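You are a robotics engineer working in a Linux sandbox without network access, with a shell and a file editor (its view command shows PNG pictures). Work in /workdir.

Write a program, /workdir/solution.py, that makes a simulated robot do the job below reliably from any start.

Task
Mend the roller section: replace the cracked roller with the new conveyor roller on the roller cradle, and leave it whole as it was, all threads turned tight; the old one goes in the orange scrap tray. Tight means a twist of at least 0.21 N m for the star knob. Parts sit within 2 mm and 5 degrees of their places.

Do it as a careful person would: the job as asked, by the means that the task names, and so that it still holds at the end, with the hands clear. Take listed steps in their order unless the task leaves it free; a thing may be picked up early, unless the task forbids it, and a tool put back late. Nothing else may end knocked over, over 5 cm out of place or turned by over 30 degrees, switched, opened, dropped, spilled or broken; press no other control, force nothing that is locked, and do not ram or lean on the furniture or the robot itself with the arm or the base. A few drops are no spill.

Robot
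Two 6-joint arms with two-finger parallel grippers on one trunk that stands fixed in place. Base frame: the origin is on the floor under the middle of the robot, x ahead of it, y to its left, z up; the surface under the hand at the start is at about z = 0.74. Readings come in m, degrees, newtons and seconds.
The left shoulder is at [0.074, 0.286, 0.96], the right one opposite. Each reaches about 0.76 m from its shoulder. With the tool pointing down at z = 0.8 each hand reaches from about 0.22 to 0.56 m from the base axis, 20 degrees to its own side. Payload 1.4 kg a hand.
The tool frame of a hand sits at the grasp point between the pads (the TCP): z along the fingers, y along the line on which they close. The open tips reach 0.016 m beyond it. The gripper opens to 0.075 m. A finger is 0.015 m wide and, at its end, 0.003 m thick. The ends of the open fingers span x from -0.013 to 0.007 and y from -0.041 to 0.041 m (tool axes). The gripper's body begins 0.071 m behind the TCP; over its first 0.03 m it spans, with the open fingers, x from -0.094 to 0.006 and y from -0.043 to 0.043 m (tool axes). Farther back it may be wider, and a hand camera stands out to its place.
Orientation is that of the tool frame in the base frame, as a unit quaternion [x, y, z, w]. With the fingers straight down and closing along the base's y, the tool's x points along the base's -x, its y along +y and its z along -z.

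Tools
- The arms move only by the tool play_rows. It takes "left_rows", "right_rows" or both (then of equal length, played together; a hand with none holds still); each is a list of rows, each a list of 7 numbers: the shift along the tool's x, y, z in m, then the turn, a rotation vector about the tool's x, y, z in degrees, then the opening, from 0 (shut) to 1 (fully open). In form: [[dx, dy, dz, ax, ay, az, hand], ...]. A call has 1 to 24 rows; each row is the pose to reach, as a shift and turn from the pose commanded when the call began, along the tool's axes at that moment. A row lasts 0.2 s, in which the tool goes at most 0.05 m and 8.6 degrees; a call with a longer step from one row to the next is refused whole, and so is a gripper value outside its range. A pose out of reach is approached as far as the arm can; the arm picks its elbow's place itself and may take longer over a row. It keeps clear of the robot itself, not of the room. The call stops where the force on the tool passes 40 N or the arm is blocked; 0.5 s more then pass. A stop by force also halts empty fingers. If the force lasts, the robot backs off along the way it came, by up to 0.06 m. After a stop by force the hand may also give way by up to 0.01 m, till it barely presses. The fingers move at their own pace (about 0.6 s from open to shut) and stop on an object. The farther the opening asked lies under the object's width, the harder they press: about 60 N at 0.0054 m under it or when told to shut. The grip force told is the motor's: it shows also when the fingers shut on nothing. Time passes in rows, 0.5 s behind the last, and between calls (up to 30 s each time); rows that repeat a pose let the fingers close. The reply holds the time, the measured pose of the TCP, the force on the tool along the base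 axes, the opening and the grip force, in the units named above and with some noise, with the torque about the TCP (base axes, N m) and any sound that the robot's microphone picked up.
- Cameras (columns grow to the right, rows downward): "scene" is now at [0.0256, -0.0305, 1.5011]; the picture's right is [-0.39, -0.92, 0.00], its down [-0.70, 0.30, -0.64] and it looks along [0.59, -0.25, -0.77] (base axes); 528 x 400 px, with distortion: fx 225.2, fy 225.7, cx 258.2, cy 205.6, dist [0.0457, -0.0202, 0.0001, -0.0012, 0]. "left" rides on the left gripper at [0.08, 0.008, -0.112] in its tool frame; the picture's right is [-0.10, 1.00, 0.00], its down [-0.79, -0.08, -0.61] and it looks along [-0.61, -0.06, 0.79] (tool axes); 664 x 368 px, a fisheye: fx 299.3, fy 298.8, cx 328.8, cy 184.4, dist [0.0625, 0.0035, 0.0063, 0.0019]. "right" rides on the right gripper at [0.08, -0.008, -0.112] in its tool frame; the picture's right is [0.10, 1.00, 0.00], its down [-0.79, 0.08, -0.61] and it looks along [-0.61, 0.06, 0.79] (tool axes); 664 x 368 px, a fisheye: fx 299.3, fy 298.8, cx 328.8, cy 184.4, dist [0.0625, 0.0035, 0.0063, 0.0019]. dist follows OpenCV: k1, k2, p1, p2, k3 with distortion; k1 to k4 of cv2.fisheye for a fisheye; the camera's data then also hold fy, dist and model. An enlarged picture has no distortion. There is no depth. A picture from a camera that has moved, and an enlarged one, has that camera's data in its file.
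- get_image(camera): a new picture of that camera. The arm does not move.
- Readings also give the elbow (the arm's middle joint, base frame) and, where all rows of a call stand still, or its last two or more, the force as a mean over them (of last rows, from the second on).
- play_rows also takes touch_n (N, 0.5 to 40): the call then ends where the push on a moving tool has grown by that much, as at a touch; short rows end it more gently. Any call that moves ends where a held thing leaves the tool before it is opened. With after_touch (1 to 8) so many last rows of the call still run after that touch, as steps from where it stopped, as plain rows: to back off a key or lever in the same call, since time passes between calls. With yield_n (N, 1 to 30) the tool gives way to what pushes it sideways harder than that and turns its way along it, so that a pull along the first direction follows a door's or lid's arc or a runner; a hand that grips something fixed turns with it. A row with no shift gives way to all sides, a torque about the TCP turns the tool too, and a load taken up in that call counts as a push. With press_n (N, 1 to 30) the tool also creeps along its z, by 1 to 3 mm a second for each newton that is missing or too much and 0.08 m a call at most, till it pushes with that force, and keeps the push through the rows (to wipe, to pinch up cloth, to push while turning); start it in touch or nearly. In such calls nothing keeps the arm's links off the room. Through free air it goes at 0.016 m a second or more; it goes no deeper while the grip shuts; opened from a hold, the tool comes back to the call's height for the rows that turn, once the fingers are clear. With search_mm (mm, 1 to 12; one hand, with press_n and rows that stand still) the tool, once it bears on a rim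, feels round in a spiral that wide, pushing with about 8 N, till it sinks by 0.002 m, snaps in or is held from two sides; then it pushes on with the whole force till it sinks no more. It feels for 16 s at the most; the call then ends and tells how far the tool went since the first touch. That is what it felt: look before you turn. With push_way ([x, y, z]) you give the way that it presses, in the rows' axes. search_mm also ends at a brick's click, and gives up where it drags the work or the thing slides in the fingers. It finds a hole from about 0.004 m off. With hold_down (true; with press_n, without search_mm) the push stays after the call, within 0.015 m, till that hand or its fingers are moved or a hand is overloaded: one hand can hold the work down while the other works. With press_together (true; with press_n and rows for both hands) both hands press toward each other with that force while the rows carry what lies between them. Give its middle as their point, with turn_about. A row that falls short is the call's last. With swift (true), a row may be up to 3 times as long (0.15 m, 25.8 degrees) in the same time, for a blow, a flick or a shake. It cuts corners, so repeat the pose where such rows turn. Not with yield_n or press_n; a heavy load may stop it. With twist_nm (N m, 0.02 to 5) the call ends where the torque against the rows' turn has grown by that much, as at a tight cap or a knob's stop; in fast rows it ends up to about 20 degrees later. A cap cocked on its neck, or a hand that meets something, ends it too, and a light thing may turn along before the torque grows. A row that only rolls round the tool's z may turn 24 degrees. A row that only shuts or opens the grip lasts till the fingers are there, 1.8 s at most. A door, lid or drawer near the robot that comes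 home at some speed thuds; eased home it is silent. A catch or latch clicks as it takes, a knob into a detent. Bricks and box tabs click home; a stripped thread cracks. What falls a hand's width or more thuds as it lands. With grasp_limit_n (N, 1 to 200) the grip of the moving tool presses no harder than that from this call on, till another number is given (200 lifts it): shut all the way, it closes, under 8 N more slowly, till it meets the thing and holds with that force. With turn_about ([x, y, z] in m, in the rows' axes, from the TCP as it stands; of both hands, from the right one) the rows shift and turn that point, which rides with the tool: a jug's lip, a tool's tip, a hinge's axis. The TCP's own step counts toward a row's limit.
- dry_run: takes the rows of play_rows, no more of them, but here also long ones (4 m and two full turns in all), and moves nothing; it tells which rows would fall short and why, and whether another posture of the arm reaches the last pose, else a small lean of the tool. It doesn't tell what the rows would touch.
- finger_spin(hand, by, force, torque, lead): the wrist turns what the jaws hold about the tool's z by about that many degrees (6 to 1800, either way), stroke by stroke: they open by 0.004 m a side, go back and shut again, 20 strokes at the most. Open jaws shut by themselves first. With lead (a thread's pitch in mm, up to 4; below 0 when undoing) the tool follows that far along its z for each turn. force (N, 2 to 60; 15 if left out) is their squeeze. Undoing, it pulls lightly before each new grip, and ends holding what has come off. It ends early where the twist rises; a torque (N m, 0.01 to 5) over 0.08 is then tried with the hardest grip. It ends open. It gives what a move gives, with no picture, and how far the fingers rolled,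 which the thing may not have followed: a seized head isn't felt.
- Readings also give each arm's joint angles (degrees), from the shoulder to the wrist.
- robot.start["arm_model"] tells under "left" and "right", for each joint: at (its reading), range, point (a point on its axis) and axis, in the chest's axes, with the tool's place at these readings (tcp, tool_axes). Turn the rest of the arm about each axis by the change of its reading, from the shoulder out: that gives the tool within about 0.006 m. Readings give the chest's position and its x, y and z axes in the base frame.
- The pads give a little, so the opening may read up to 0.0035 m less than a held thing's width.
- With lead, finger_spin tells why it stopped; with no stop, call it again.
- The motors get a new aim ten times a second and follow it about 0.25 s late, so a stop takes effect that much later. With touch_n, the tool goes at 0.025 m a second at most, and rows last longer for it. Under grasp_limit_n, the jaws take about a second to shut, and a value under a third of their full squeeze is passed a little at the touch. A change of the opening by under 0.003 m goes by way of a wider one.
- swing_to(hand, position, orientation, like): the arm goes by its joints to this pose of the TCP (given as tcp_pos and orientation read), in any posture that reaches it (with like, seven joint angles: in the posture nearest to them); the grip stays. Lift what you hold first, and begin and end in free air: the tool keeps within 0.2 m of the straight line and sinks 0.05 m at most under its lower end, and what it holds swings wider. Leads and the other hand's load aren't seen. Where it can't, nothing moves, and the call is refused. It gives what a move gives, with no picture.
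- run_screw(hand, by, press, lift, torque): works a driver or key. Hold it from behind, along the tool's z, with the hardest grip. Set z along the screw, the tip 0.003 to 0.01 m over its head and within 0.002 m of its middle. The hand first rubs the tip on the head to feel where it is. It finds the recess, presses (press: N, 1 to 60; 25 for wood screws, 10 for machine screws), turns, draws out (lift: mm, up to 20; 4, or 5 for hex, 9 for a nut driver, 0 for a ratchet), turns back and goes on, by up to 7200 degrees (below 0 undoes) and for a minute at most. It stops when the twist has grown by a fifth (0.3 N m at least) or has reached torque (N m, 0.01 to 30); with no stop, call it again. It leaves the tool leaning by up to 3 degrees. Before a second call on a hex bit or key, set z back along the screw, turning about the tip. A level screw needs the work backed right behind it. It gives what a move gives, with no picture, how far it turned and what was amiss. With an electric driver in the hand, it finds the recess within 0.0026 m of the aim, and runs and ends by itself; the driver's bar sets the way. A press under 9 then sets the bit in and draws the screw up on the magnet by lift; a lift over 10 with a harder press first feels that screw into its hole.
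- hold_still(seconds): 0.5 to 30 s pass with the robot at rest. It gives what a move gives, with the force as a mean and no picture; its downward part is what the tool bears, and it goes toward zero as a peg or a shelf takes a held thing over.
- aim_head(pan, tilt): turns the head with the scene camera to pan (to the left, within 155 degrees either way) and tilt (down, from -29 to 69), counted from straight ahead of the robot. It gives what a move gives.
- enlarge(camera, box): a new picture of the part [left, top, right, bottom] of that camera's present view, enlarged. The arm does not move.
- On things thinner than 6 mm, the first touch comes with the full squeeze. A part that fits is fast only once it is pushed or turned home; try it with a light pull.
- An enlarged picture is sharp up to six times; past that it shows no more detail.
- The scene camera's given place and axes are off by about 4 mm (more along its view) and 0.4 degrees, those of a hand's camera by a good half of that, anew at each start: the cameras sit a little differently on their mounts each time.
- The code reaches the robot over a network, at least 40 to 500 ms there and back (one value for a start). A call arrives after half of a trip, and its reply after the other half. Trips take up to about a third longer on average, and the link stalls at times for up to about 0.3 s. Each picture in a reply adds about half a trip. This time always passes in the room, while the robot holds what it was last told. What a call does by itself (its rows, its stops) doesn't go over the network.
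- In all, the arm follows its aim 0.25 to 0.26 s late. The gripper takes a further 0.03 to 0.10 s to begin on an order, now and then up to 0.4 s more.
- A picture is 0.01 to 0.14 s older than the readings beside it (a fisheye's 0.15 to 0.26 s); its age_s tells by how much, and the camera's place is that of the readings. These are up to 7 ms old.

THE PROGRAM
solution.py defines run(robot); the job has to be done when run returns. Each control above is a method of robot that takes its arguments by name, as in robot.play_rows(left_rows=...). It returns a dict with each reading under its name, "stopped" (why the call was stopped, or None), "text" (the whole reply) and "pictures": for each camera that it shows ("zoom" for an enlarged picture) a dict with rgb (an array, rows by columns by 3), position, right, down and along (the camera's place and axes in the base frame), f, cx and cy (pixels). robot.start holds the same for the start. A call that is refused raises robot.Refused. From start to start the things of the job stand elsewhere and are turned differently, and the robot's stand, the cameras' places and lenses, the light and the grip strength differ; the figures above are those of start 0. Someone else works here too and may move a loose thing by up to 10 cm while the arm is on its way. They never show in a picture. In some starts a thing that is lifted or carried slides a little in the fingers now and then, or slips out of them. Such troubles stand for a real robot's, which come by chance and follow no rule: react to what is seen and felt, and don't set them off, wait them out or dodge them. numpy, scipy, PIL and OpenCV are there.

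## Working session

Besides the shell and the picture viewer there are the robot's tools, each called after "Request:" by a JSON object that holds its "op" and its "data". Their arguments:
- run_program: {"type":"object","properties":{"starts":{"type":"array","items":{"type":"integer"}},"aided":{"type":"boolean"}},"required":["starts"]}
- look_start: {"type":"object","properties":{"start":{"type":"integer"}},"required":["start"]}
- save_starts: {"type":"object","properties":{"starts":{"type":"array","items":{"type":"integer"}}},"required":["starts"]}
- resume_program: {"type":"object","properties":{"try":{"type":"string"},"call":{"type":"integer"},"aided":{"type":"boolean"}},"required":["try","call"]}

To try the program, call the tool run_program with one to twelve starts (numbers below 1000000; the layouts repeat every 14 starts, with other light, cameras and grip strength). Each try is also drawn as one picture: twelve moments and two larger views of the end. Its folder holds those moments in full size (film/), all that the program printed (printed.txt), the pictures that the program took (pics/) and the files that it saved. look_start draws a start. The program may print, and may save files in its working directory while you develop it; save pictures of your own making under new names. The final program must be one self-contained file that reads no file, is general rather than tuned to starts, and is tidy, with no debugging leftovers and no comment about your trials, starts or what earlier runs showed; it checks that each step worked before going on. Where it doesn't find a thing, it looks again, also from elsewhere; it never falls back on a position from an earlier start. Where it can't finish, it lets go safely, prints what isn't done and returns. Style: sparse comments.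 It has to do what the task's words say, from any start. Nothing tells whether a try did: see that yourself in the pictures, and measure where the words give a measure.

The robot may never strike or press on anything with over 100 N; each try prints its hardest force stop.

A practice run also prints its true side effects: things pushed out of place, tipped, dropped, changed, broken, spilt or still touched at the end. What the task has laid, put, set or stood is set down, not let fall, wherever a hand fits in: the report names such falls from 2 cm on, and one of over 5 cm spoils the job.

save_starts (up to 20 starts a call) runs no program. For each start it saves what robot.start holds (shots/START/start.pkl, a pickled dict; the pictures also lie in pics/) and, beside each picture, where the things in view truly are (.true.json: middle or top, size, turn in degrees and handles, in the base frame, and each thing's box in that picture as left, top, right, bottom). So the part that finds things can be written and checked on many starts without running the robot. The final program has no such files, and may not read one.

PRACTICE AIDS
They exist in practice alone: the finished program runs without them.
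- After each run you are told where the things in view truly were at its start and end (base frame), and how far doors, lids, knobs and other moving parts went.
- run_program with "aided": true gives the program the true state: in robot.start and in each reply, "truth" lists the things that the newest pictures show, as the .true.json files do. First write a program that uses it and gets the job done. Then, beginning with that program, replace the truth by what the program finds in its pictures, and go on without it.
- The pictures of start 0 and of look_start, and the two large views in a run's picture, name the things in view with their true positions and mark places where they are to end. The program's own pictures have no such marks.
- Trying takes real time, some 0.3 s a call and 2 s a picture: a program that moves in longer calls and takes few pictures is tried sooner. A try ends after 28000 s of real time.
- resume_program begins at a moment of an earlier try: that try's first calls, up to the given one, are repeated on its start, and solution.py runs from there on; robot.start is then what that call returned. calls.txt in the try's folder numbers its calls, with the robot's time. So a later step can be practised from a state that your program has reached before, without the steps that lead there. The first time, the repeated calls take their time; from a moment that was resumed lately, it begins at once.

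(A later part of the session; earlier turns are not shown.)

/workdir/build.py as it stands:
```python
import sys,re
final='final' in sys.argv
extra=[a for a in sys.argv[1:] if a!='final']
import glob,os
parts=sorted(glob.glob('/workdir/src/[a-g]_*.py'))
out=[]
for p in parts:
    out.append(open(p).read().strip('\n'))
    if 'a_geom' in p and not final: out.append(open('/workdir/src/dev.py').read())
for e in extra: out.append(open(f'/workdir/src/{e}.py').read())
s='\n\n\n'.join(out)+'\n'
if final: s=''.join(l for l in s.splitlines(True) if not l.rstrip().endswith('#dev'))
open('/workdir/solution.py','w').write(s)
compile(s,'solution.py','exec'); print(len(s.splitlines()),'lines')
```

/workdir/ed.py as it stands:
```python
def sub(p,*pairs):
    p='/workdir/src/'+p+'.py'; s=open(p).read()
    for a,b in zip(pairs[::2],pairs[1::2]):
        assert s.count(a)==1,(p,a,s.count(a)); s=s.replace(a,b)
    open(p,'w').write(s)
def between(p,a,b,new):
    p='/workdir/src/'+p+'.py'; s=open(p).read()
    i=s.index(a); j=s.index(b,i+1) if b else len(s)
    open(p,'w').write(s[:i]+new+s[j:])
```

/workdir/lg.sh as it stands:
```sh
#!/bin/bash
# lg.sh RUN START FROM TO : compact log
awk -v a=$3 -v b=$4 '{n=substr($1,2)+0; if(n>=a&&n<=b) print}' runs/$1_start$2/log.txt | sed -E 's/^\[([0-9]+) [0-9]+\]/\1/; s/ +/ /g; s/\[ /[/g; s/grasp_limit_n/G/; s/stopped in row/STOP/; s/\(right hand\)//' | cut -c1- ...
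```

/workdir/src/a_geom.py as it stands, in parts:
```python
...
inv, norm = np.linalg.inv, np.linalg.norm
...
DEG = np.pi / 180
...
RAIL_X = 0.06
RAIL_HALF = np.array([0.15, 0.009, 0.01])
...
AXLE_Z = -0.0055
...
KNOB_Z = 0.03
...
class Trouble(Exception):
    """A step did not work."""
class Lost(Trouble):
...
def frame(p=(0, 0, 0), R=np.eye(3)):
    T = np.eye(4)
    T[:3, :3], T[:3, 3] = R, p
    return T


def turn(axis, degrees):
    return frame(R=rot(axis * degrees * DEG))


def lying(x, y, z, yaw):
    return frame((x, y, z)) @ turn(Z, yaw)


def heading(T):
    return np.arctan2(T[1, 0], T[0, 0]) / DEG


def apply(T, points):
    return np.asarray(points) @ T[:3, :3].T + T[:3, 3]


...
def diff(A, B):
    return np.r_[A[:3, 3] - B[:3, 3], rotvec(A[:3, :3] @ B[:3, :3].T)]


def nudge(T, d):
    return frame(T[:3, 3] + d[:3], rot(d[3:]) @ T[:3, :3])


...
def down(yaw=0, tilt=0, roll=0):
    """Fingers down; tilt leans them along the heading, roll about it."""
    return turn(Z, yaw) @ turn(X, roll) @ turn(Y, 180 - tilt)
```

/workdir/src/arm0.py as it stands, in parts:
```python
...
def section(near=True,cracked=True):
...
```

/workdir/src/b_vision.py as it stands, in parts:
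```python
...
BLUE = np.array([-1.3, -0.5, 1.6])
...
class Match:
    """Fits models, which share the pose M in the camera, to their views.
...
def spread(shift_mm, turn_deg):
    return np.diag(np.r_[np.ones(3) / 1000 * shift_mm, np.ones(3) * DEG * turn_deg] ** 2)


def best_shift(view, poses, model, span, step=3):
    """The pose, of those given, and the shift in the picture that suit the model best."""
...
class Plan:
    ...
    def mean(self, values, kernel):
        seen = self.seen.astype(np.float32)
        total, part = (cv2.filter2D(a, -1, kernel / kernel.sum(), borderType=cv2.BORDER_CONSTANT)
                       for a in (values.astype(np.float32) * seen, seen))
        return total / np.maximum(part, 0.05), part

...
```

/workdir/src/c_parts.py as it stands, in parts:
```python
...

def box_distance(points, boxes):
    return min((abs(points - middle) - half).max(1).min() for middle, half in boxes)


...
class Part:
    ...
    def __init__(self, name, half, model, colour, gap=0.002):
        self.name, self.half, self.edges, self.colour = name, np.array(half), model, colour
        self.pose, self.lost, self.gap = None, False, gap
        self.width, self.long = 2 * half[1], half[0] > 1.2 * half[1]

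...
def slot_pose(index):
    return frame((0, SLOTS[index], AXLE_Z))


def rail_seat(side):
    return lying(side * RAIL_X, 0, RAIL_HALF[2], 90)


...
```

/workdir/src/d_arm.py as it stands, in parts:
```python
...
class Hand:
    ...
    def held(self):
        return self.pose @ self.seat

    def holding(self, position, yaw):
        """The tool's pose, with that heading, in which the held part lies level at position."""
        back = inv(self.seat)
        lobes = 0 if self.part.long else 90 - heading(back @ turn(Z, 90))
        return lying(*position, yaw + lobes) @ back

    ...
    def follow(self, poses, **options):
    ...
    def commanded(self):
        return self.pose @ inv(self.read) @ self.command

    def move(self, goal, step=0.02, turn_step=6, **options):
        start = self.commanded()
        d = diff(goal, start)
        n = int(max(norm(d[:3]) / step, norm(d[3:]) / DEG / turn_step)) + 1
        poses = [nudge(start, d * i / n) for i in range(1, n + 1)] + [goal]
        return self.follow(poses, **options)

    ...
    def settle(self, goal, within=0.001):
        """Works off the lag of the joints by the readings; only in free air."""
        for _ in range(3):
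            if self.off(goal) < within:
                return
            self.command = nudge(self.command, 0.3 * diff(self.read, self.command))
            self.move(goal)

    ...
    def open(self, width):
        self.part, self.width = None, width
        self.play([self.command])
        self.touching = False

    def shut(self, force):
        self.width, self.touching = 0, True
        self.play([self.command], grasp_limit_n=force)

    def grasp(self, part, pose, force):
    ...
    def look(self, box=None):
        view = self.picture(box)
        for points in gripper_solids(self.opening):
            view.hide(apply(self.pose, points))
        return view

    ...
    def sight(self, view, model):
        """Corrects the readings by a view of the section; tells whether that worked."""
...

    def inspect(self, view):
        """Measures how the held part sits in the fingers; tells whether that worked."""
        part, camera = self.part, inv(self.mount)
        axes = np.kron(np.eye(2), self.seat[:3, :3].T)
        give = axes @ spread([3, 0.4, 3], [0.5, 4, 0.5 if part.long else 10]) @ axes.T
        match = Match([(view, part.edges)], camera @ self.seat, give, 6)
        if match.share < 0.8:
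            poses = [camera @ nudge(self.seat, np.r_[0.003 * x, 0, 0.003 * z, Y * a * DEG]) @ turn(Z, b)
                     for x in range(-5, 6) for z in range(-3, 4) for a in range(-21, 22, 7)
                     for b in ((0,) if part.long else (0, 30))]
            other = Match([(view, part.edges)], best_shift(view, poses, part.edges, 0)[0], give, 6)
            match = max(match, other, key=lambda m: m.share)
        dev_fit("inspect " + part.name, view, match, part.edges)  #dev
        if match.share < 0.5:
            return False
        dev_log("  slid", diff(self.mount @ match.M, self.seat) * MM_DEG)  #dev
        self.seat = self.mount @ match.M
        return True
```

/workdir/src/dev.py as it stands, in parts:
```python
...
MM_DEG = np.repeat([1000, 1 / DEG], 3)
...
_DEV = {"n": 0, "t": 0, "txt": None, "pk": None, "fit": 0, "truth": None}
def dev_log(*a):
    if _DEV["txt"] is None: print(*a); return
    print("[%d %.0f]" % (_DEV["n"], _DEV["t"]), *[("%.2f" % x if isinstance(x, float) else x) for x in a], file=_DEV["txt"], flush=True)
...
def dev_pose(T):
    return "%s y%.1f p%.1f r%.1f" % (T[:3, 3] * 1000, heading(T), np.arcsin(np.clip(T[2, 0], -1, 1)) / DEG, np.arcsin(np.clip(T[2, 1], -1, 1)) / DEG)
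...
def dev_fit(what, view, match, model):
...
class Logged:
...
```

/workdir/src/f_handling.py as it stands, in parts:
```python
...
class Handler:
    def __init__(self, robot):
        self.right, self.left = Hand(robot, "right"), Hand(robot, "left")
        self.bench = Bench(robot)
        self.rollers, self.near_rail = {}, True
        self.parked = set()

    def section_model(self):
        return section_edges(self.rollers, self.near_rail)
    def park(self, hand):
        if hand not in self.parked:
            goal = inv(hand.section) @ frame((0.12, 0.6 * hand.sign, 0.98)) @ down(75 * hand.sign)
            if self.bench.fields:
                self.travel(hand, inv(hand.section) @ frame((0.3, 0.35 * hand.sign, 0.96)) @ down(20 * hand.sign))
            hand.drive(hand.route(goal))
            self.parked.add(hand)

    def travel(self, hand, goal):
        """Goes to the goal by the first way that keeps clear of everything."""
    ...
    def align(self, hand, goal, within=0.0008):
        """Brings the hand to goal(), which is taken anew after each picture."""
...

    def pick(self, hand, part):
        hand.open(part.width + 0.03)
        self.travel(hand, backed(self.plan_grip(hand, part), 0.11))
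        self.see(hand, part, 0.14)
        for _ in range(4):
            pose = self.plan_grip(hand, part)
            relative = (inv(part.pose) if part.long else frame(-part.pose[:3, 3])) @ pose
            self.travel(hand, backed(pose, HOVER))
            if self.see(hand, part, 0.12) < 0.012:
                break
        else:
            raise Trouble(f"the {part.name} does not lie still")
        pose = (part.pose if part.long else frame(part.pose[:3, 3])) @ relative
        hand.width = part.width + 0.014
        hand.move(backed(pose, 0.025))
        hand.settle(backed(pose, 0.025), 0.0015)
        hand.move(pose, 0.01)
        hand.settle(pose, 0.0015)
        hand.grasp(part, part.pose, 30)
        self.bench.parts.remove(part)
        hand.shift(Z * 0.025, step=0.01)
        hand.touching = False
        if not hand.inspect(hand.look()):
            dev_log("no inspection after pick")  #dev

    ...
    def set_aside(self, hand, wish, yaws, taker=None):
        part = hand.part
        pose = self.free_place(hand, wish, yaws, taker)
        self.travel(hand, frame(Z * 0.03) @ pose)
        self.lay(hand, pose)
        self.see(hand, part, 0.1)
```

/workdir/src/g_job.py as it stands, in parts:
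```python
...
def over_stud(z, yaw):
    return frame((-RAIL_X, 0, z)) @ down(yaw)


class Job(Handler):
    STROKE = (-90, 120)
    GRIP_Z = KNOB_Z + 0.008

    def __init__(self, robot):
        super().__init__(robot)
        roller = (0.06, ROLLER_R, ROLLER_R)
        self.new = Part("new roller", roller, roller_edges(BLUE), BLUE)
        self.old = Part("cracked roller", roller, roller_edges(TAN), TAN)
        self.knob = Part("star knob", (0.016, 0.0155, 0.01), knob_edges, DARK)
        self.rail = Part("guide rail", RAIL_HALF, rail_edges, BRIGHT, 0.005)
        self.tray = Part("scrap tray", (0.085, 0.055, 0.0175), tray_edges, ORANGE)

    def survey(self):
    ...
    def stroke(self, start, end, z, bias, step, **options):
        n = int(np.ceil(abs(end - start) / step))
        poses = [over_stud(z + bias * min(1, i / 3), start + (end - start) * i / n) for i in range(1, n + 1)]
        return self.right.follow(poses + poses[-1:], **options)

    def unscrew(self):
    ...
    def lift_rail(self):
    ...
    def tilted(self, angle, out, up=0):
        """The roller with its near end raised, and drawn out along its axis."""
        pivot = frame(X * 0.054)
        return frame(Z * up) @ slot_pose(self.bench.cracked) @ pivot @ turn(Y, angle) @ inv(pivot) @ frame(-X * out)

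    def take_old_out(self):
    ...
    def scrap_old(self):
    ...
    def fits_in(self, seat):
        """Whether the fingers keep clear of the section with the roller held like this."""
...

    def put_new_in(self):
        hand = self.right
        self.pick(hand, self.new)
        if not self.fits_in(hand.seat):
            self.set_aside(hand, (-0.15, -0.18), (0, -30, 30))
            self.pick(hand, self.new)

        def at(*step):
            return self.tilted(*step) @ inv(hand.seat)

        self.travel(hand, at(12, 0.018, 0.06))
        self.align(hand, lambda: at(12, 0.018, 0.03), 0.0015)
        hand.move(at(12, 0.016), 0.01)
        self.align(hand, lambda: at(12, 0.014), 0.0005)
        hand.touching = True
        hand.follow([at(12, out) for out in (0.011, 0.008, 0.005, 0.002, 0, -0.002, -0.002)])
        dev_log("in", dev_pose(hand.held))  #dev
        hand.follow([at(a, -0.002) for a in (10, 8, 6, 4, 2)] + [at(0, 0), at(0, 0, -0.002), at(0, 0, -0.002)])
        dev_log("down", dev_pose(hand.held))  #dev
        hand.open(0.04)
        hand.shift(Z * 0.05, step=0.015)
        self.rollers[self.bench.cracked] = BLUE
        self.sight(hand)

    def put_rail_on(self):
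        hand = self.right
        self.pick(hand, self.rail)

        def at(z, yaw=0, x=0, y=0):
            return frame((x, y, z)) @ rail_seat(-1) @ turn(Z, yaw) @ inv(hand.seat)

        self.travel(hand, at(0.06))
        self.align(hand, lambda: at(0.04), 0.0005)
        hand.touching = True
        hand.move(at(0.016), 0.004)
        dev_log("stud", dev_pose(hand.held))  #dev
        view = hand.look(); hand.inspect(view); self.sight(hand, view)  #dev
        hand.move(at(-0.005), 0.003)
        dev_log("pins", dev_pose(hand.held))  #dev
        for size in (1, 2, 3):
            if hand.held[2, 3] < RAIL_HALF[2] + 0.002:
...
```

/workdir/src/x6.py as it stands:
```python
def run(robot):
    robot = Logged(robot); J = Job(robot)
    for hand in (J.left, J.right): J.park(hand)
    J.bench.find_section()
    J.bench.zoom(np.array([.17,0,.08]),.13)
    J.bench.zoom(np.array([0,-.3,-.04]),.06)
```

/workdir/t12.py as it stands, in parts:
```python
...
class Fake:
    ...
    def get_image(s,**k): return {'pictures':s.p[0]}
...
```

View /workdir/pics/a.png

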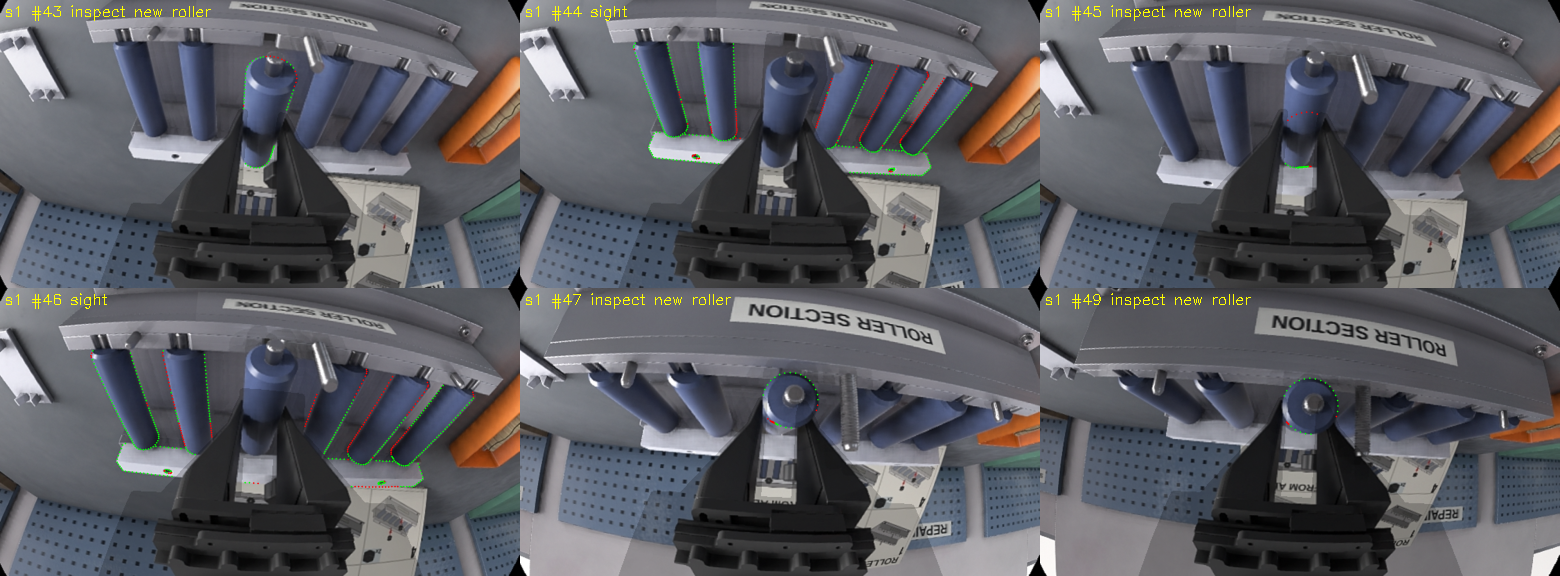

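```bash
cd /workdir; cp -r src src_017; python3 - <<'E'
from ed import *
sub('c_parts',
'''def box_distance(points, boxes):
    return min((abs(points - middle) - half).max(1).min() for middle, half in boxes)
''','''def box_distance(points, boxes):
    return min((abs(points - middle) - half).max(1).min() for middle, half in boxes)
''',
'''        self.pose, self.lost, self.gap = None, False, gap
''','''        self.pose, self.lost, self.fitted, self.gap = None, False, False, gap
''')
between('d_arm','    def inspect(self, view):',None,'''    def inspect(self, view):
        """Measures how the held part sits in the fingers; tells whether that worked."""
        part, camera = self.part, inv(self.mount)
        axes = np.kron(np.eye(2), self.seat[:3, :3].T)
        give = axes @ spread([3, 0.4, 3], [0.5, 4, 0.5 if part.long else 10]) @ axes.T
        match = Match([(view, part.edges)], camera @ self.seat, give, 6)
        if match.share < 0.7:
            poses = [camera @ nudge(self.seat, np.r_[0.003 * x, 0, 0.003 * z, Y * a * DEG]) @ turn(Z, b)
                     for x in range(-5, 6) for z in range(-3, 4) for a in range(-21, 22, 7)
                     for b in ((0,) if part.long else (0, 30))]
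            other = Match([(view, part.edges)], best_shift(view, poses, part.edges, 0)[0], give, 6)
            if other.share > match.share + 0.1 and other.count > 1.1 * match.count:
                match = other
        dev_fit("inspect " + part.name, view, match, part.edges)  #dev
        if match.share < 0.5:
            return False
        change = diff(self.mount @ match.M, self.seat)
        dev_log("  slid", change * MM_DEG)  #dev
        within_noise = norm(change[:3]) < 0.0025 and norm(change[3:]) < 2 * DEG
        self.seat = nudge(self.seat, change * (0.4 if within_noise else 1))
        return True
''')
sub('f_handling','''        self.rollers, self.near_rail = {}, True
        self.parked = set()
''','''        self.parked = set()
        self.rollers, self.near_rail = {}, True
''',
'''    def pick(self, hand, part):
        hand.open''','''    def sits(self, hand, part, pose):
        """Whether a picture shows the part at that place in the section."""
        for shift in (0 * X, -0.02 * X + 0.01 * Z, 0.02 * Y):
            hand.shift(shift)
            view = hand.look()
            self.sight(hand, view)
            match = Match([(view, part.edges)], inv(view.pose) @ pose, spread(4, [1, 3, 3 if part.long else 30]), 6)
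            dev_fit("sits " + part.name, view, match, part.edges)  #dev
            off = inv(pose) @ view.pose @ match.M
            dev_log("  off", diff(off, np.eye(4)) * MM_DEG)  #dev
            if match.share > 0.5 and norm(off[:3, 3]) < 0.003 and (not part.long or off[0, 0] > np.cos(3 * DEG)):
                return True
        return False

    def pick(self, hand, part):
        if hand.part:
            return
        hand.open''')
between('g_job','    def put_new_in(self):',None,'''    def put_new_in(self):
        hand = self.right
        self.pick(hand, self.new)
        if not self.fits_in(hand.seat):
            self.set_aside(hand, (-0.15, -0.18), (0, -30, 30))
            self.pick(hand, self.new)

        def at(angle, out, up=0, aside=0):
            return frame(Y * aside) @ self.tilted(angle, out, up) @ inv(hand.seat)

        def entered():
            dev_log("  tip", apply(hand.held, X * 0.06) * 1000, dev_pose(hand.held))  #dev
            return apply(hand.held, X * 0.06)[0] > 0.0545

        self.travel(hand, at(13, 0.017, 0.06))
        for aside in (0, 0.001, -0.001):
            self.align(hand, lambda: at(13, 0.017, 0.03), 0.0015)
            hand.move(at(13, 0.016), 0.01)
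            self.sight(hand)
            hand.settle(at(13, 0.014, 0, aside))
            hand.touching = True
            hand.move(at(13, 0.001, 0, aside), 0.003)
            for begin, end, sway in ((0, 0.009, 0.002), (0.005, -0.009, 0.003), (-0.005, 0.011, 0.004)):
                if entered():
                    break
                hand.follow([at(13, 0.001, up, aside + sway * np.sin(i * np.pi / 4))
                             for i, up in enumerate(np.linspace(begin, end, 21))] + [at(13, 0.001, end / 3, aside)] * 2)
            if entered():
                hand.follow([at(angle, -0.003) for angle in (12, 11, 10, 9, 8, 6, 4, 2)]
                            + [at(0, -0.001), at(0, 0, -0.004), at(0, 0, -0.004)])
                dev_log("  down", dev_pose(hand.held))  #dev
                if hand.held[2, 3] < AXLE_Z + 0.004 and abs(hand.held[0, 3]) < 0.0045:
                    break
                hand.follow([at(angle, 0) for angle in (3, 6, 9, 12)])
            hand.move(at(13, 0.018), 0.005)
            hand.touching = False
        else:
            hand.move(at(13, 0.018, 0.06))
            raise Trouble("the new roller does not go into its slots")
        self.leave(hand, slot_pose(self.bench.cracked))
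        self.rollers[self.bench.cracked] = BLUE

    def leave(self, hand, pose):
        """Lets go of a part in its place, and checks that it stays there."""
        part = hand.part
        hand.open(part.width + 0.014)
        hand.shift(Z * 0.05, step=0.015)
        if not self.sits(hand, part, pose):
            raise Lost(part, "does not sit in its place")
        part.fitted = True

    def sink(self, at, floor):
        """Lowers the held part over the stud, and feels about lightly where it is held up."""
        hand = self.right
        hand.touching = True
        sizes = [0.004, 0.006]
        for _ in range(12):
            before = hand.held[2, 3]
            hand.move(at(before - 0.009), 0.003)
            z = hand.held[2, 3]
            dev_log("  sink", dev_pose(hand.held))  #dev
            if z < floor:
                return True
            if z > before - 0.003:
                if not sizes:
                    return False
                size = sizes.pop(0)
                angles = np.arange(22) * np.pi / 3.5
                hand.follow([frame((r * np.cos(a), r * np.sin(a), 0)) @ at(z - 0.005, 600 * r * np.sin(0.7 * a))
                             for a, r in zip(angles, np.linspace(0.4 * size, size, 22))] + [at(z - 0.005)] * 2)
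                dev_log("  felt", dev_pose(hand.held))  #dev
        return False

    def put_rail_on(self):
        hand = self.right
        self.pick(hand, self.rail)

        def at(z, yaw=0):
            return lying(-RAIL_X, 0, z, 90 + yaw) @ inv(hand.seat)

        self.travel(hand, at(0.06))
        for _ in range(4):
            self.align(hand, lambda: at(0.048), 0.0007)
            if self.sink(at, RAIL_HALF[2] + 0.003):
                hand.move(at(RAIL_HALF[2] - 0.012), 0.004)
                dev_log("  pressed", dev_pose(hand.held))  #dev
                hand.move(at(RAIL_HALF[2] - 0.002))
                self.leave(hand, rail_seat(-1))
                self.near_rail = True
                return
            hand.move(at(0.052), 0.005)
            hand.touching = False
        raise Trouble("the guide rail does not go onto its stud and pins")

    def start_knob(self):
        hand, (low, high) = self.right, self.STROKE
        self.pick(hand, self.knob)

        def at(z, yaw=0):
            return hand.holding((-RAIL_X, 0, z), high + yaw)

        self.travel(hand, at(0.07))
        for _ in range(4):
            self.align(hand, lambda: at(0.048), 0.0007)
            self.sink(at, 0.0385)
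            if hand.held[2, 3] < 0.04:
                hand.shut(10)
                hand.follow([at(0.031, yaw) for yaw in np.linspace(0, low - high, 28)[1:]])
                dev_log("  started", dev_pose(hand.held))  #dev
                self.knob.fitted = True
                return
            hand.move(at(0.052), 0.005)
            hand.touching = False
        raise Trouble("the star knob does not go onto its stud")

    def screw_on(self):
        hand, (low, high) = self.right, self.STROKE
        z = self.GRIP_Z + 0.006
        for count in range(20):
            yaw = heading(hand.commanded() @ turn(Y, 180))
            hand.move(over_stud(z, yaw))
            hand.open(0.046)
            self.stroke(yaw, high, z, 0, 22, swift=True)
            if count % 4 == 0:
                self.align(hand, lambda: over_stud(z, high), 0.001)
            hand.grasp(self.knob, frame((-RAIL_X, 0, z - 0.008)), 10)
            stop = self.stroke(high, low, z, -0.005 if count < 3 else -0.002, 8.3, twist_nm=0.12)
            z = max(z - 0.00058, self.GRIP_Z)
            dev_log("  stroke", count, bool(stop))  #dev
            if stop:
                hand.open(0.046)
                hand.shift(Z * 0.035)
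                if self.sits(hand, self.knob, frame((-RAIL_X, 0, KNOB_Z))):
                    return
        raise Trouble("the star knob does not run down its thread")

    def tighten(self, side):
        """Turns a seated knob on in small steps till the twist is well over what is asked."""
        hand = self.right

        def at(yaw):
            return lying(side * RAIL_X, 0, self.GRIP_Z + 0.001 * (2 + side), yaw) @ frame(-X * 0.003 * (1 + side)) @ down(0, 15 * (1 + side))

        hand.width = 0.046
        self.travel(hand, frame(Z * 0.035) @ at(20))
        self.align(hand, lambda: frame(Z * 0.025) @ at(45), 0.001)
        for _ in range(4):
            hand.move(at(45), 0.01)
            hand.settle(at(45))
            hand.grasp(self.knob, frame((side * RAIL_X, 0, KNOB_Z)), 60)
            twists = [0, 0]
            for yaw in range(42, -19, -3):
                hand.follow([at(yaw)] * 2)
                twists.append(hand.moment[2])
                dev_log("TW", side, yaw, "%.1f" % (heading(hand.pose @ turn(Y, 180)) - yaw), "%.2f" % hand.moment[2], *dev_knobs(hand))  #dev
                if tight := np.mean(twists[-3:]) > self.TWIST:
                    break
            hand.move(at(yaw + 3))
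            hand.open(0.046)
            if tight:
                hand.shift(Z * 0.04)
                return
        raise Trouble("a star knob does not get tight")

    def steps(self):
        self.survey()
        self.unscrew()
        self.set_aside(self.right, (-0.22, 0.03), (0, 45, -45))
        self.lift_rail()
        self.set_aside(self.right, (-0.135, 0), (90, 75, 105))
        self.take_old_out()
        self.set_aside(self.right, (-0.15, 0.22), (0, 30, 60, 90), self.left)
        self.scrap_old()
        self.put_new_in()
        self.put_rail_on()
        self.start_knob()
        self.screw_on()
        self.tighten(-1)
        self.tighten(1)
        self.park(self.right)


def run(robot):
    robot = Logged(robot)  #dev
    try:
        Job(robot).steps()
    except Trouble as trouble:
        print("Not done:", trouble)
        dev_log("TROUBLE", trouble)  #dev
''')
sub('g_job','''    GRIP_Z = KNOB_Z + 0.008
''','''    GRIP_Z = KNOB_Z + 0.008
    TWIST = 0.42
''')
open('src/dev.py','a').write('''def dev_knobs(hand):
    if not _DEV["truth"] or _DEV["n"] % 3: return []
    hand.robot.get_image(camera="right"); return [[k["yaw"] for k in _DEV["truth"] if k["name"] == "star knob"]]
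''')
open('src/x7.py','w').write('''def run(robot):
    robot = Logged(robot); J = Job(robot); J.survey()
    try:
        J.tighten(1); J.tighten(-1); J.park(J.right)
    except Trouble as e: print(e)
''')
E
python3 build.py x7
```

```text
1486 lines
```

Request:
{"op": "run_program", "data": {"starts": [0,1,2,7], "aided": true}}

```text
start 0: the program ran to its end; ended at 118 s after 87 calls; force stops 0; side effects: none; picture: runs/019_start0/film.png
truly, at the start (base frame, m): conveyor roller middle [0.515, -0.073, 0.785], turned -90.0 degrees; conveyor roller middle [0.515, -0.124, 0.785], turned -90.0 degrees; conveyor roller middle [0.515, -0.175, 0.785], turned -90.0 degrees; conveyor roller middle [0.3, -0.313, 0.753], turned 175.0 degrees; conveyor roller middle [0.515, -0.276, 0.785], turned -90.0 degrees; conveyor roller middle [0.515, -0.327, 0.785], turned -90.0 degrees; guide rail middle [0.455, -0.2, 0.8], turned -90.0 degrees; guide rail middle [0.575, -0.2, 0.8], turned -90.0 degrees; star knob middle [0.455, -0.2, 0.82], turned -90.0 degrees; star knob middle [0.575, -0.2, 0.82], turned -90.0 degrees; cracked roller middle [0.515, -0.225, 0.785], turned -90.0 degrees; orange scrap tray top [0.515, 0.11, 0.744], turned -90.0 degrees; bearing box middle [0.24, -0.04, 0.757], turned -95.0 degrees; photo eye box middle [0.28, -0.46, 0.755], turned -98.0 degrees; scrap tray middle [0.515, 0.11, 0.757], turned -90.0 degrees; roller cradle middle [0.515, -0.5, 0.749], turned -90.0 degrees
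truly, at the end (base frame, m): conveyor roller middle [0.515, -0.073, 0.785], turned -90.0 degrees; conveyor roller middle [0.515, -0.124, 0.785], turned -90.0 degrees; conveyor roller middle [0.515, -0.175, 0.785], turned -90.0 degrees; conveyor roller middle [0.3, -0.313, 0.753], turned 175.0 degrees; conveyor roller middle [0.515, -0.276, 0.785], turned -90.0 degrees; conveyor roller middle [0.515, -0.327, 0.785], turned -90.0 degrees; guide rail middle [0.455, -0.2, 0.8], turned -90.0 degrees; guide rail middle [0.575, -0.2, 0.8], turned -90.0 degrees; star knob middle [0.455, -0.2, 0.82], turned -124.0 degrees; star knob middle [0.575, -0.2, 0.82], turned -123.0 degrees; cracked roller middle [0.515, -0.225, 0.785], turned -90.0 degrees; orange scrap tray top [0.515, 0.11, 0.744], turned -90.0 degrees; photo eye box middle [0.28, -0.46, 0.755], turned -98.0 degrees

start 1: the program ran to its end; ended at 120 s after 90 calls; force stops 0; side effects: none; picture: runs/019_start1/film.png
truly, at the start (base frame, m): conveyor roller middle [0.515, -0.023, 0.785], turned -90.0 degrees; conveyor roller middle [0.515, -0.074, 0.785], turned -90.0 degrees; conveyor roller middle [0.515, -0.125, 0.785], turned -90.0 degrees; conveyor roller middle [0.662, -0.376, 0.752], turned -171.0 degrees; conveyor roller middle [0.515, -0.226, 0.785], turned -90.0 degrees; conveyor roller middle [0.515, -0.277, 0.785], turned -90.0 degrees; guide rail middle [0.455, -0.15, 0.8], turned -90.0 degrees; guide rail middle [0.575, -0.15, 0.8], turned -90.0 degrees; star knob middle [0.455, -0.15, 0.82], turned -90.0 degrees; star knob middle [0.575, -0.15, 0.82], turned -90.0 degrees; cracked roller middle [0.515, -0.175, 0.785], turned -90.0 degrees; orange scrap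 tray top [0.515, 0.16, 0.744], turned -90.0 degrees; bearing box middle [0.24, 0.01, 0.757], turned -95.0 degrees; photo eye box middle [0.28, -0.41, 0.755], turned -98.0 degrees; scrap tray middle [0.515, 0.16, 0.757], turned -90.0 degrees; roller cradle middle [0.515, -0.45, 0.749], turned -90.0 degrees
truly, at the end (base frame, m): conveyor roller middle [0.515, -0.023, 0.785], turned -90.0 degrees; conveyor roller middle [0.515, -0.074, 0.785], turned -90.0 degrees; conveyor roller middle [0.515, -0.125, 0.785], turned -90.0 degrees; conveyor roller middle [0.662, -0.376, 0.752], turned -171.0 degrees; conveyor roller middle [0.515, -0.226, 0.785], turned -90.0 degrees; conveyor roller middle [0.515, -0.277, 0.785], turned -90.0 degrees; guide rail middle [0.455, -0.15, 0.8], turned -90.0 degrees; guide rail middle [0.575, -0.15, 0.8], turned -90.0 degrees; star knob middle [0.455, -0.15, 0.82], turned -123.0 degrees; star knob middle [0.575, -0.15, 0.82], turned -125.0 degrees; cracked roller middle [0.515, -0.175, 0.785], turned -90.0 degrees; orange scrap tray top [0.515, 0.16, 0.744], turned -90.0 degrees; photo eye box middle [0.28, -0.41, 0.755], turned -98.0 degrees

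start 2: the program ran to its end; ended at 135 s after 91 calls; force stops 0; side effects: none; picture: runs/019_start2/film.png
truly, at the start (base frame, m): conveyor roller middle [0.515, 0.027, 0.785], turned -90.0 degrees; conveyor roller middle [0.515, -0.024, 0.785], turned -90.0 degrees; conveyor roller middle [0.515, -0.075, 0.785], turned -90.0 degrees; conveyor roller middle [0.382, -0.305, 0.752], turned 167.0 degrees; conveyor roller middle [0.515, -0.176, 0.785], turned -90.0 degrees; conveyor roller middle [0.515, -0.227, 0.785], turned -90.0 degrees; guide rail middle [0.455, -0.1, 0.8], turned -90.0 degrees; guide rail middle [0.575, -0.1, 0.8], turned -90.0 degrees; star knob middle [0.455, -0.1, 0.82], turned -90.0 degrees; star knob middle [0.575, -0.1, 0.82], turned -90.0 degrees; cracked roller middle [0.515, -0.125, 0.785], turned -90.0 degrees; orange scrap tray top [0.515, 0.21, 0.744], turned -90.0 degrees; bearing box middle [0.24, 0.06, 0.757], turned -95.0 degrees; photo eye box middle [0.28, -0.36, 0.755], turned -98.0 degrees; scrap tray middle [0.515, 0.21, 0.757], turned -90.0 degrees; roller cradle middle [0.515, -0.4, 0.749], turned -90.0 degrees
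truly, at the end (base frame, m): conveyor roller middle [0.515, 0.027, 0.785], turned -90.0 degrees; conveyor roller middle [0.515, -0.024, 0.785], turned -90.0 degrees; conveyor roller middle [0.515, -0.075, 0.785], turned -90.0 degrees; conveyor roller middle [0.382, -0.305, 0.752], turned 167.0 degrees; conveyor roller middle [0.515, -0.176, 0.785], turned -90.0 degrees; conveyor roller middle [0.515, -0.227, 0.785], turned -90.0 degrees; guide rail middle [0.455, -0.1, 0.8], turned -90.0 degrees; guide rail middle [0.575, -0.1, 0.8], turned -90.0 degrees; star knob middle [0.455, -0.1, 0.82], turned -121.0 degrees; star knob middle [0.575, -0.1, 0.82], turned -127.0 degrees; cracked roller middle [0.515, -0.125, 0.785], turned -90.0 degrees; orange scrap tray top [0.515, 0.21, 0.744], turned -90.0 degrees; photo eye box middle [0.28, -0.36, 0.755], turned -98.0 degrees

start 7: the program ran to its end; ended at 120 s after 87 calls; force stops 0; side effects: none; picture: runs/019_start7/film.png
truly, at the start (base frame, m): conveyor roller middle [0.515, 0.027, 0.785], turned -90.0 degrees; conveyor roller middle [0.515, -0.024, 0.785], turned -90.0 degrees; conveyor roller middle [0.515, -0.075, 0.785], turned -90.0 degrees; conveyor roller middle [0.671, -0.376, 0.752], turned 66.0 degrees; conveyor roller middle [0.515, -0.176, 0.785], turned -90.0 degrees; conveyor roller middle [0.515, -0.227, 0.785], turned -90.0 degrees; guide rail middle [0.455, -0.1, 0.8], turned -90.0 degrees; guide rail middle [0.575, -0.1, 0.8], turned -90.0 degrees; star knob middle [0.455, -0.1, 0.82], turned -90.0 degrees; star knob middle [0.575, -0.1, 0.82], turned -90.0 degrees; cracked roller middle [0.515, -0.125, 0.785], turned -90.0 degrees; orange scrap tray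 top [0.515, 0.21, 0.744], turned -90.0 degrees; bearing box middle [0.24, 0.06, 0.757], turned -95.0 degrees; photo eye box middle [0.28, -0.36, 0.755], turned -98.0 degrees; scrap tray middle [0.515, 0.21, 0.757], turned -90.0 degrees; roller cradle middle [0.515, -0.4, 0.749], turned -90.0 degrees
truly, at the end (base frame, m): conveyor roller middle [0.515, 0.027, 0.785], turned -90.0 degrees; conveyor roller middle [0.515, -0.024, 0.785], turned -90.0 degrees; conveyor roller middle [0.515, -0.075, 0.785], turned -90.0 degrees; conveyor roller middle [0.671, -0.376, 0.752], turned 66.0 degrees; conveyor roller middle [0.515, -0.176, 0.785], turned -90.0 degrees; conveyor roller middle [0.515, -0.227, 0.785], turned -90.0 degrees; guide rail middle [0.455, -0.1, 0.8], turned -90.0 degrees; guide rail middle [0.575, -0.1, 0.8], turned -90.0 degrees; star knob middle [0.455, -0.1, 0.82], turned -118.0 degrees; star knob middle [0.575, -0.1, 0.82], turned -125.0 degrees; cracked roller middle [0.515, -0.125, 0.785], turned -90.0 degrees; orange scrap tray top [0.515, 0.21, 0.744], turned -90.0 degrees; photo eye box middle [0.28, -0.36, 0.755], turned -98.0 degrees
```

```bash
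cd /workdir; for s in 0 1 2 7; do echo start $s; grep TW runs/019_start$s/log.txt | sed -E 's/^\[[0-9]+ [0-9]+\] TW -?1 //; s/\.0([],])/\1/g' | tr '\n' ';' | cut -c1-1100; echo; done; grep -n "travel" runs/019_start2/log.txt | tail -5; ./lg.sh 019 2 28 40
```

```text
start 0
42 0.9 0.03;39 0.9 0.06 [-90, -95];36 1.4 0.12;33 1.5 0.13 [-90, -101];30 1.6 0.19;27 2.1 0.23 [-90, -106];24 2.4 0.23;21 2.7 0.31 [-90, -111];18 2.9 0.30;15 3.1 0.38 [-90, -117];12 3.4 0.47;9 3.5 0.44 [-90, -123];42 1.2 -0.01;39 1.3 0.06;36 1.8 0.12 [-97, -123];33 2.0 0.13;30 2.2 0.16 [-103, -123];27 2.6 0.22;24 2.8 0.26 [-108, -123];21 3.1 0.27;18 3.1 0.37 [-113, -123];15 3.6 0.39;12 3.8 0.42 [-119, -123];9 4.2 0.43;6 4.5 0.51 [-124, -123];

start 1
42 0.3 0.08 [-90, -93];39 0.6 0.14;36 0.5 0.13 [-90, -98];33 0.8 0.10;30 1.3 0.15 [-90, -103];27 1.5 0.22;24 1.8 0.20 [-90, -109];21 2.0 0.22;18 2.1 0.38 [-90, -114];15 2.5 0.34;12 2.4 0.38 [-90, -120];9 2.9 0.45;6 3.3 0.48 [-90, -125];42 1.2 0.11;39 1.5 0.12;36 1.6 0.09 [-97, -125];33 1.5 0.13;30 2.0 0.18 [-103, -125];27 2.3 0.20;24 2.8 0.29 [-108, -125];21 2.9 0.37;18 3.2 0.30 [-113, -125];15 3.5 0.39;12 3.7 0.40 [-119, -125];9 4.1 0.46;6 4.3 0.55 [-123, -125];

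start 2
42 0.4 0.09;39 0.8 0.08;36 1.1 0.11 [-90, -97];33 1.1 0.14;30 1.1 0.12 [-90, -103];27 1.6 0.23;24 1.5 0.24 [-90, -109];21 2.2 0.33;18 1.9 0.25 [-90, -114];15 2.6 0.44;12 2.5 0.32 [-90, -119];9 2.9 0.44;6 3.2 0.42 [-90, -125];3 3.6 0.55;42 1.0 0.02 [-92, -127];39 1.2 0.10;36 1.5 0.12 [-98, -127];33 1.9 0.17;30 2.1 0.18 [-103, -127];27 2.4 0.20;24 2.4 0.25 [-108, -127];21 3.0 0.35;18 3.1 0.32 [-113, -127];15 3.4 0.39;12 3.6 0.43 [-118, -127];9 3.9 0.49;

start 7
42 0.9 0.03;39 1.3 0.09 [-90, -95];36 1.4 0.16;33 1.6 0.14 [-90, -100];30 1.8 0.19;27 1.8 0.22 [-90, -106];24 2.2 0.28;21 2.5 0.31 [-90, -111];18 2.8 0.34;15 3.0 0.35 [-90, -117];12 3.0 0.40;9 3.4 0.41 [-90, -122];6 3.6 0.49;42 1.2 0.06;39 1.8 0.15;36 2.0 0.18 [-97, -125];33 1.9 0.14;30 2.4 0.18 [-103, -125];27 2.5 0.21;24 2.7 0.29 [-108, -125];21 3.1 0.31;18 3.5 0.36 [-113, -125];15 3.5 0.43;12 3.9 0.48 [-118, -125];

19:[15 32] travel right [-60.0   0.0  70.0] y120.0 p0.0 r0.0 merit mm -1.41
23:[17 36] travel right [-60.0   0.0  80.0] y-30.0 p0.0 r0.0 merit mm -0.75
27:[19 42] travel right [54.4 -2.1 76.0] y20.0 p30.0 r0.0 merit mm -0.54
71:[53 84] travel right [-60.0   0.0  74.0] y20.0 p0.0 r0.0 merit mm -1.81
116:[89 128] travel right [-219.6 -250.9  172.2] y-19.9 p0.0 r0.0 merit mm -0.00
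28 r [55.9 -4.9 39.5] y45.3 p30.0 r-0.1 lag [0.1 -0.6 -1.6 -0.0 -0.1 0.3] F [-0.6 0.3 0.6] Mz 0.03 w 46.2/0 
29 r [55.1 -4.1 39.8] y44.5 p30.0 r0.3 lag [-0.7 0.2 -1.2 0.1 0.2 -0.3] F [-0.7 -0.3 0.4] Mz 0.03 w 46.2/0 
30 r [55.2 -3.9 39.9] y44.6 p29.9 r0.4 lag [-0.4 0.3 -0.9 0.2 0.3 -0.1] F [1.0 1.0 0.9] Mz 0.00 w 30.0/50 G=60 
31 r [55.4 -4.5 40.5] y42.4 p29.8 r0.5 lag [-0.3 -0.5 -0.5 0.3 0.5 0.7] F [3.5 0.1 0.6] Mz 0.09 w 30.0/50 
31 TW 1 42 0.4 0.09
32 r [54.3 -2.9 40.0] y39.8 p30.0 r0.3 lag [-1.2 0.9 -1.2 0.3 0.2 0.9] F [-0.7 -0.9 -0.3] Mz 0.08 w 30.0/50 
32 TW 1 39 0.8 0.08
33 r [54.1 -2.9 40.1] y37.1 p29.9 r0.4 lag [-1.1 0.6 -0.9 0.3 0.4 1.3] F [-1.1 -0.7 1.7] Mz 0.11 w 30.0/50 
34 TW 1 36 1.1 0.11 [-90.0, -97.0]
35 r [54.1 -2.3 40.0] y34.1 p29.9 r0.3 lag [-1.0 1.0 -1.0 0.2 0.3 1.2] F [-0.1 -0.4 1.2] Mz 0.14 w 30.0/50 
35 TW 1 33 1.1 0.14
36 r [53.9 -1.9 40.0] y31.1 p29.9 r0.2 lag [-1.0 1.1 -1.0 0.2 0.2 1.2] F [0.1 -0.4 1.3] Mz 0.12 w 30.0/50 
37 TW 1 30 1.1 0.12 [-90.0, -103.0]
38 r [53.6 -1.6 40.1] y28.6 p29.7 r0.3 lag [-1.2 1.2 -0.9 0.3 0.5 1.8] F [-1.5 -1.1 -0.4] Mz 0.23 w 30.0/50 
38 TW 1 27 1.6 0.23
39 r [53.5 -1.2 40.0] y25.5 p29.8 r0.3 lag [-1.2 1.2 -1.0 0.3 0.4 1.6] F [-2.2 -1.4 -0.2] Mz 0.24 w 30.0/50 
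40 TW 1 24 1.5 0.24 [-90.0, -109.0]
```

```bash
cd /workdir; python3 - <<'E'
from ed import *
sub('g_job',''', "%.2f" % hand.moment[2], *dev_knobs(hand))  #dev''',''', "%.2f" % hand.moment[2])  #dev''')
between('dev','def dev_knobs',None,'')
E
python3 build.py
```

```text
1475 lines
```

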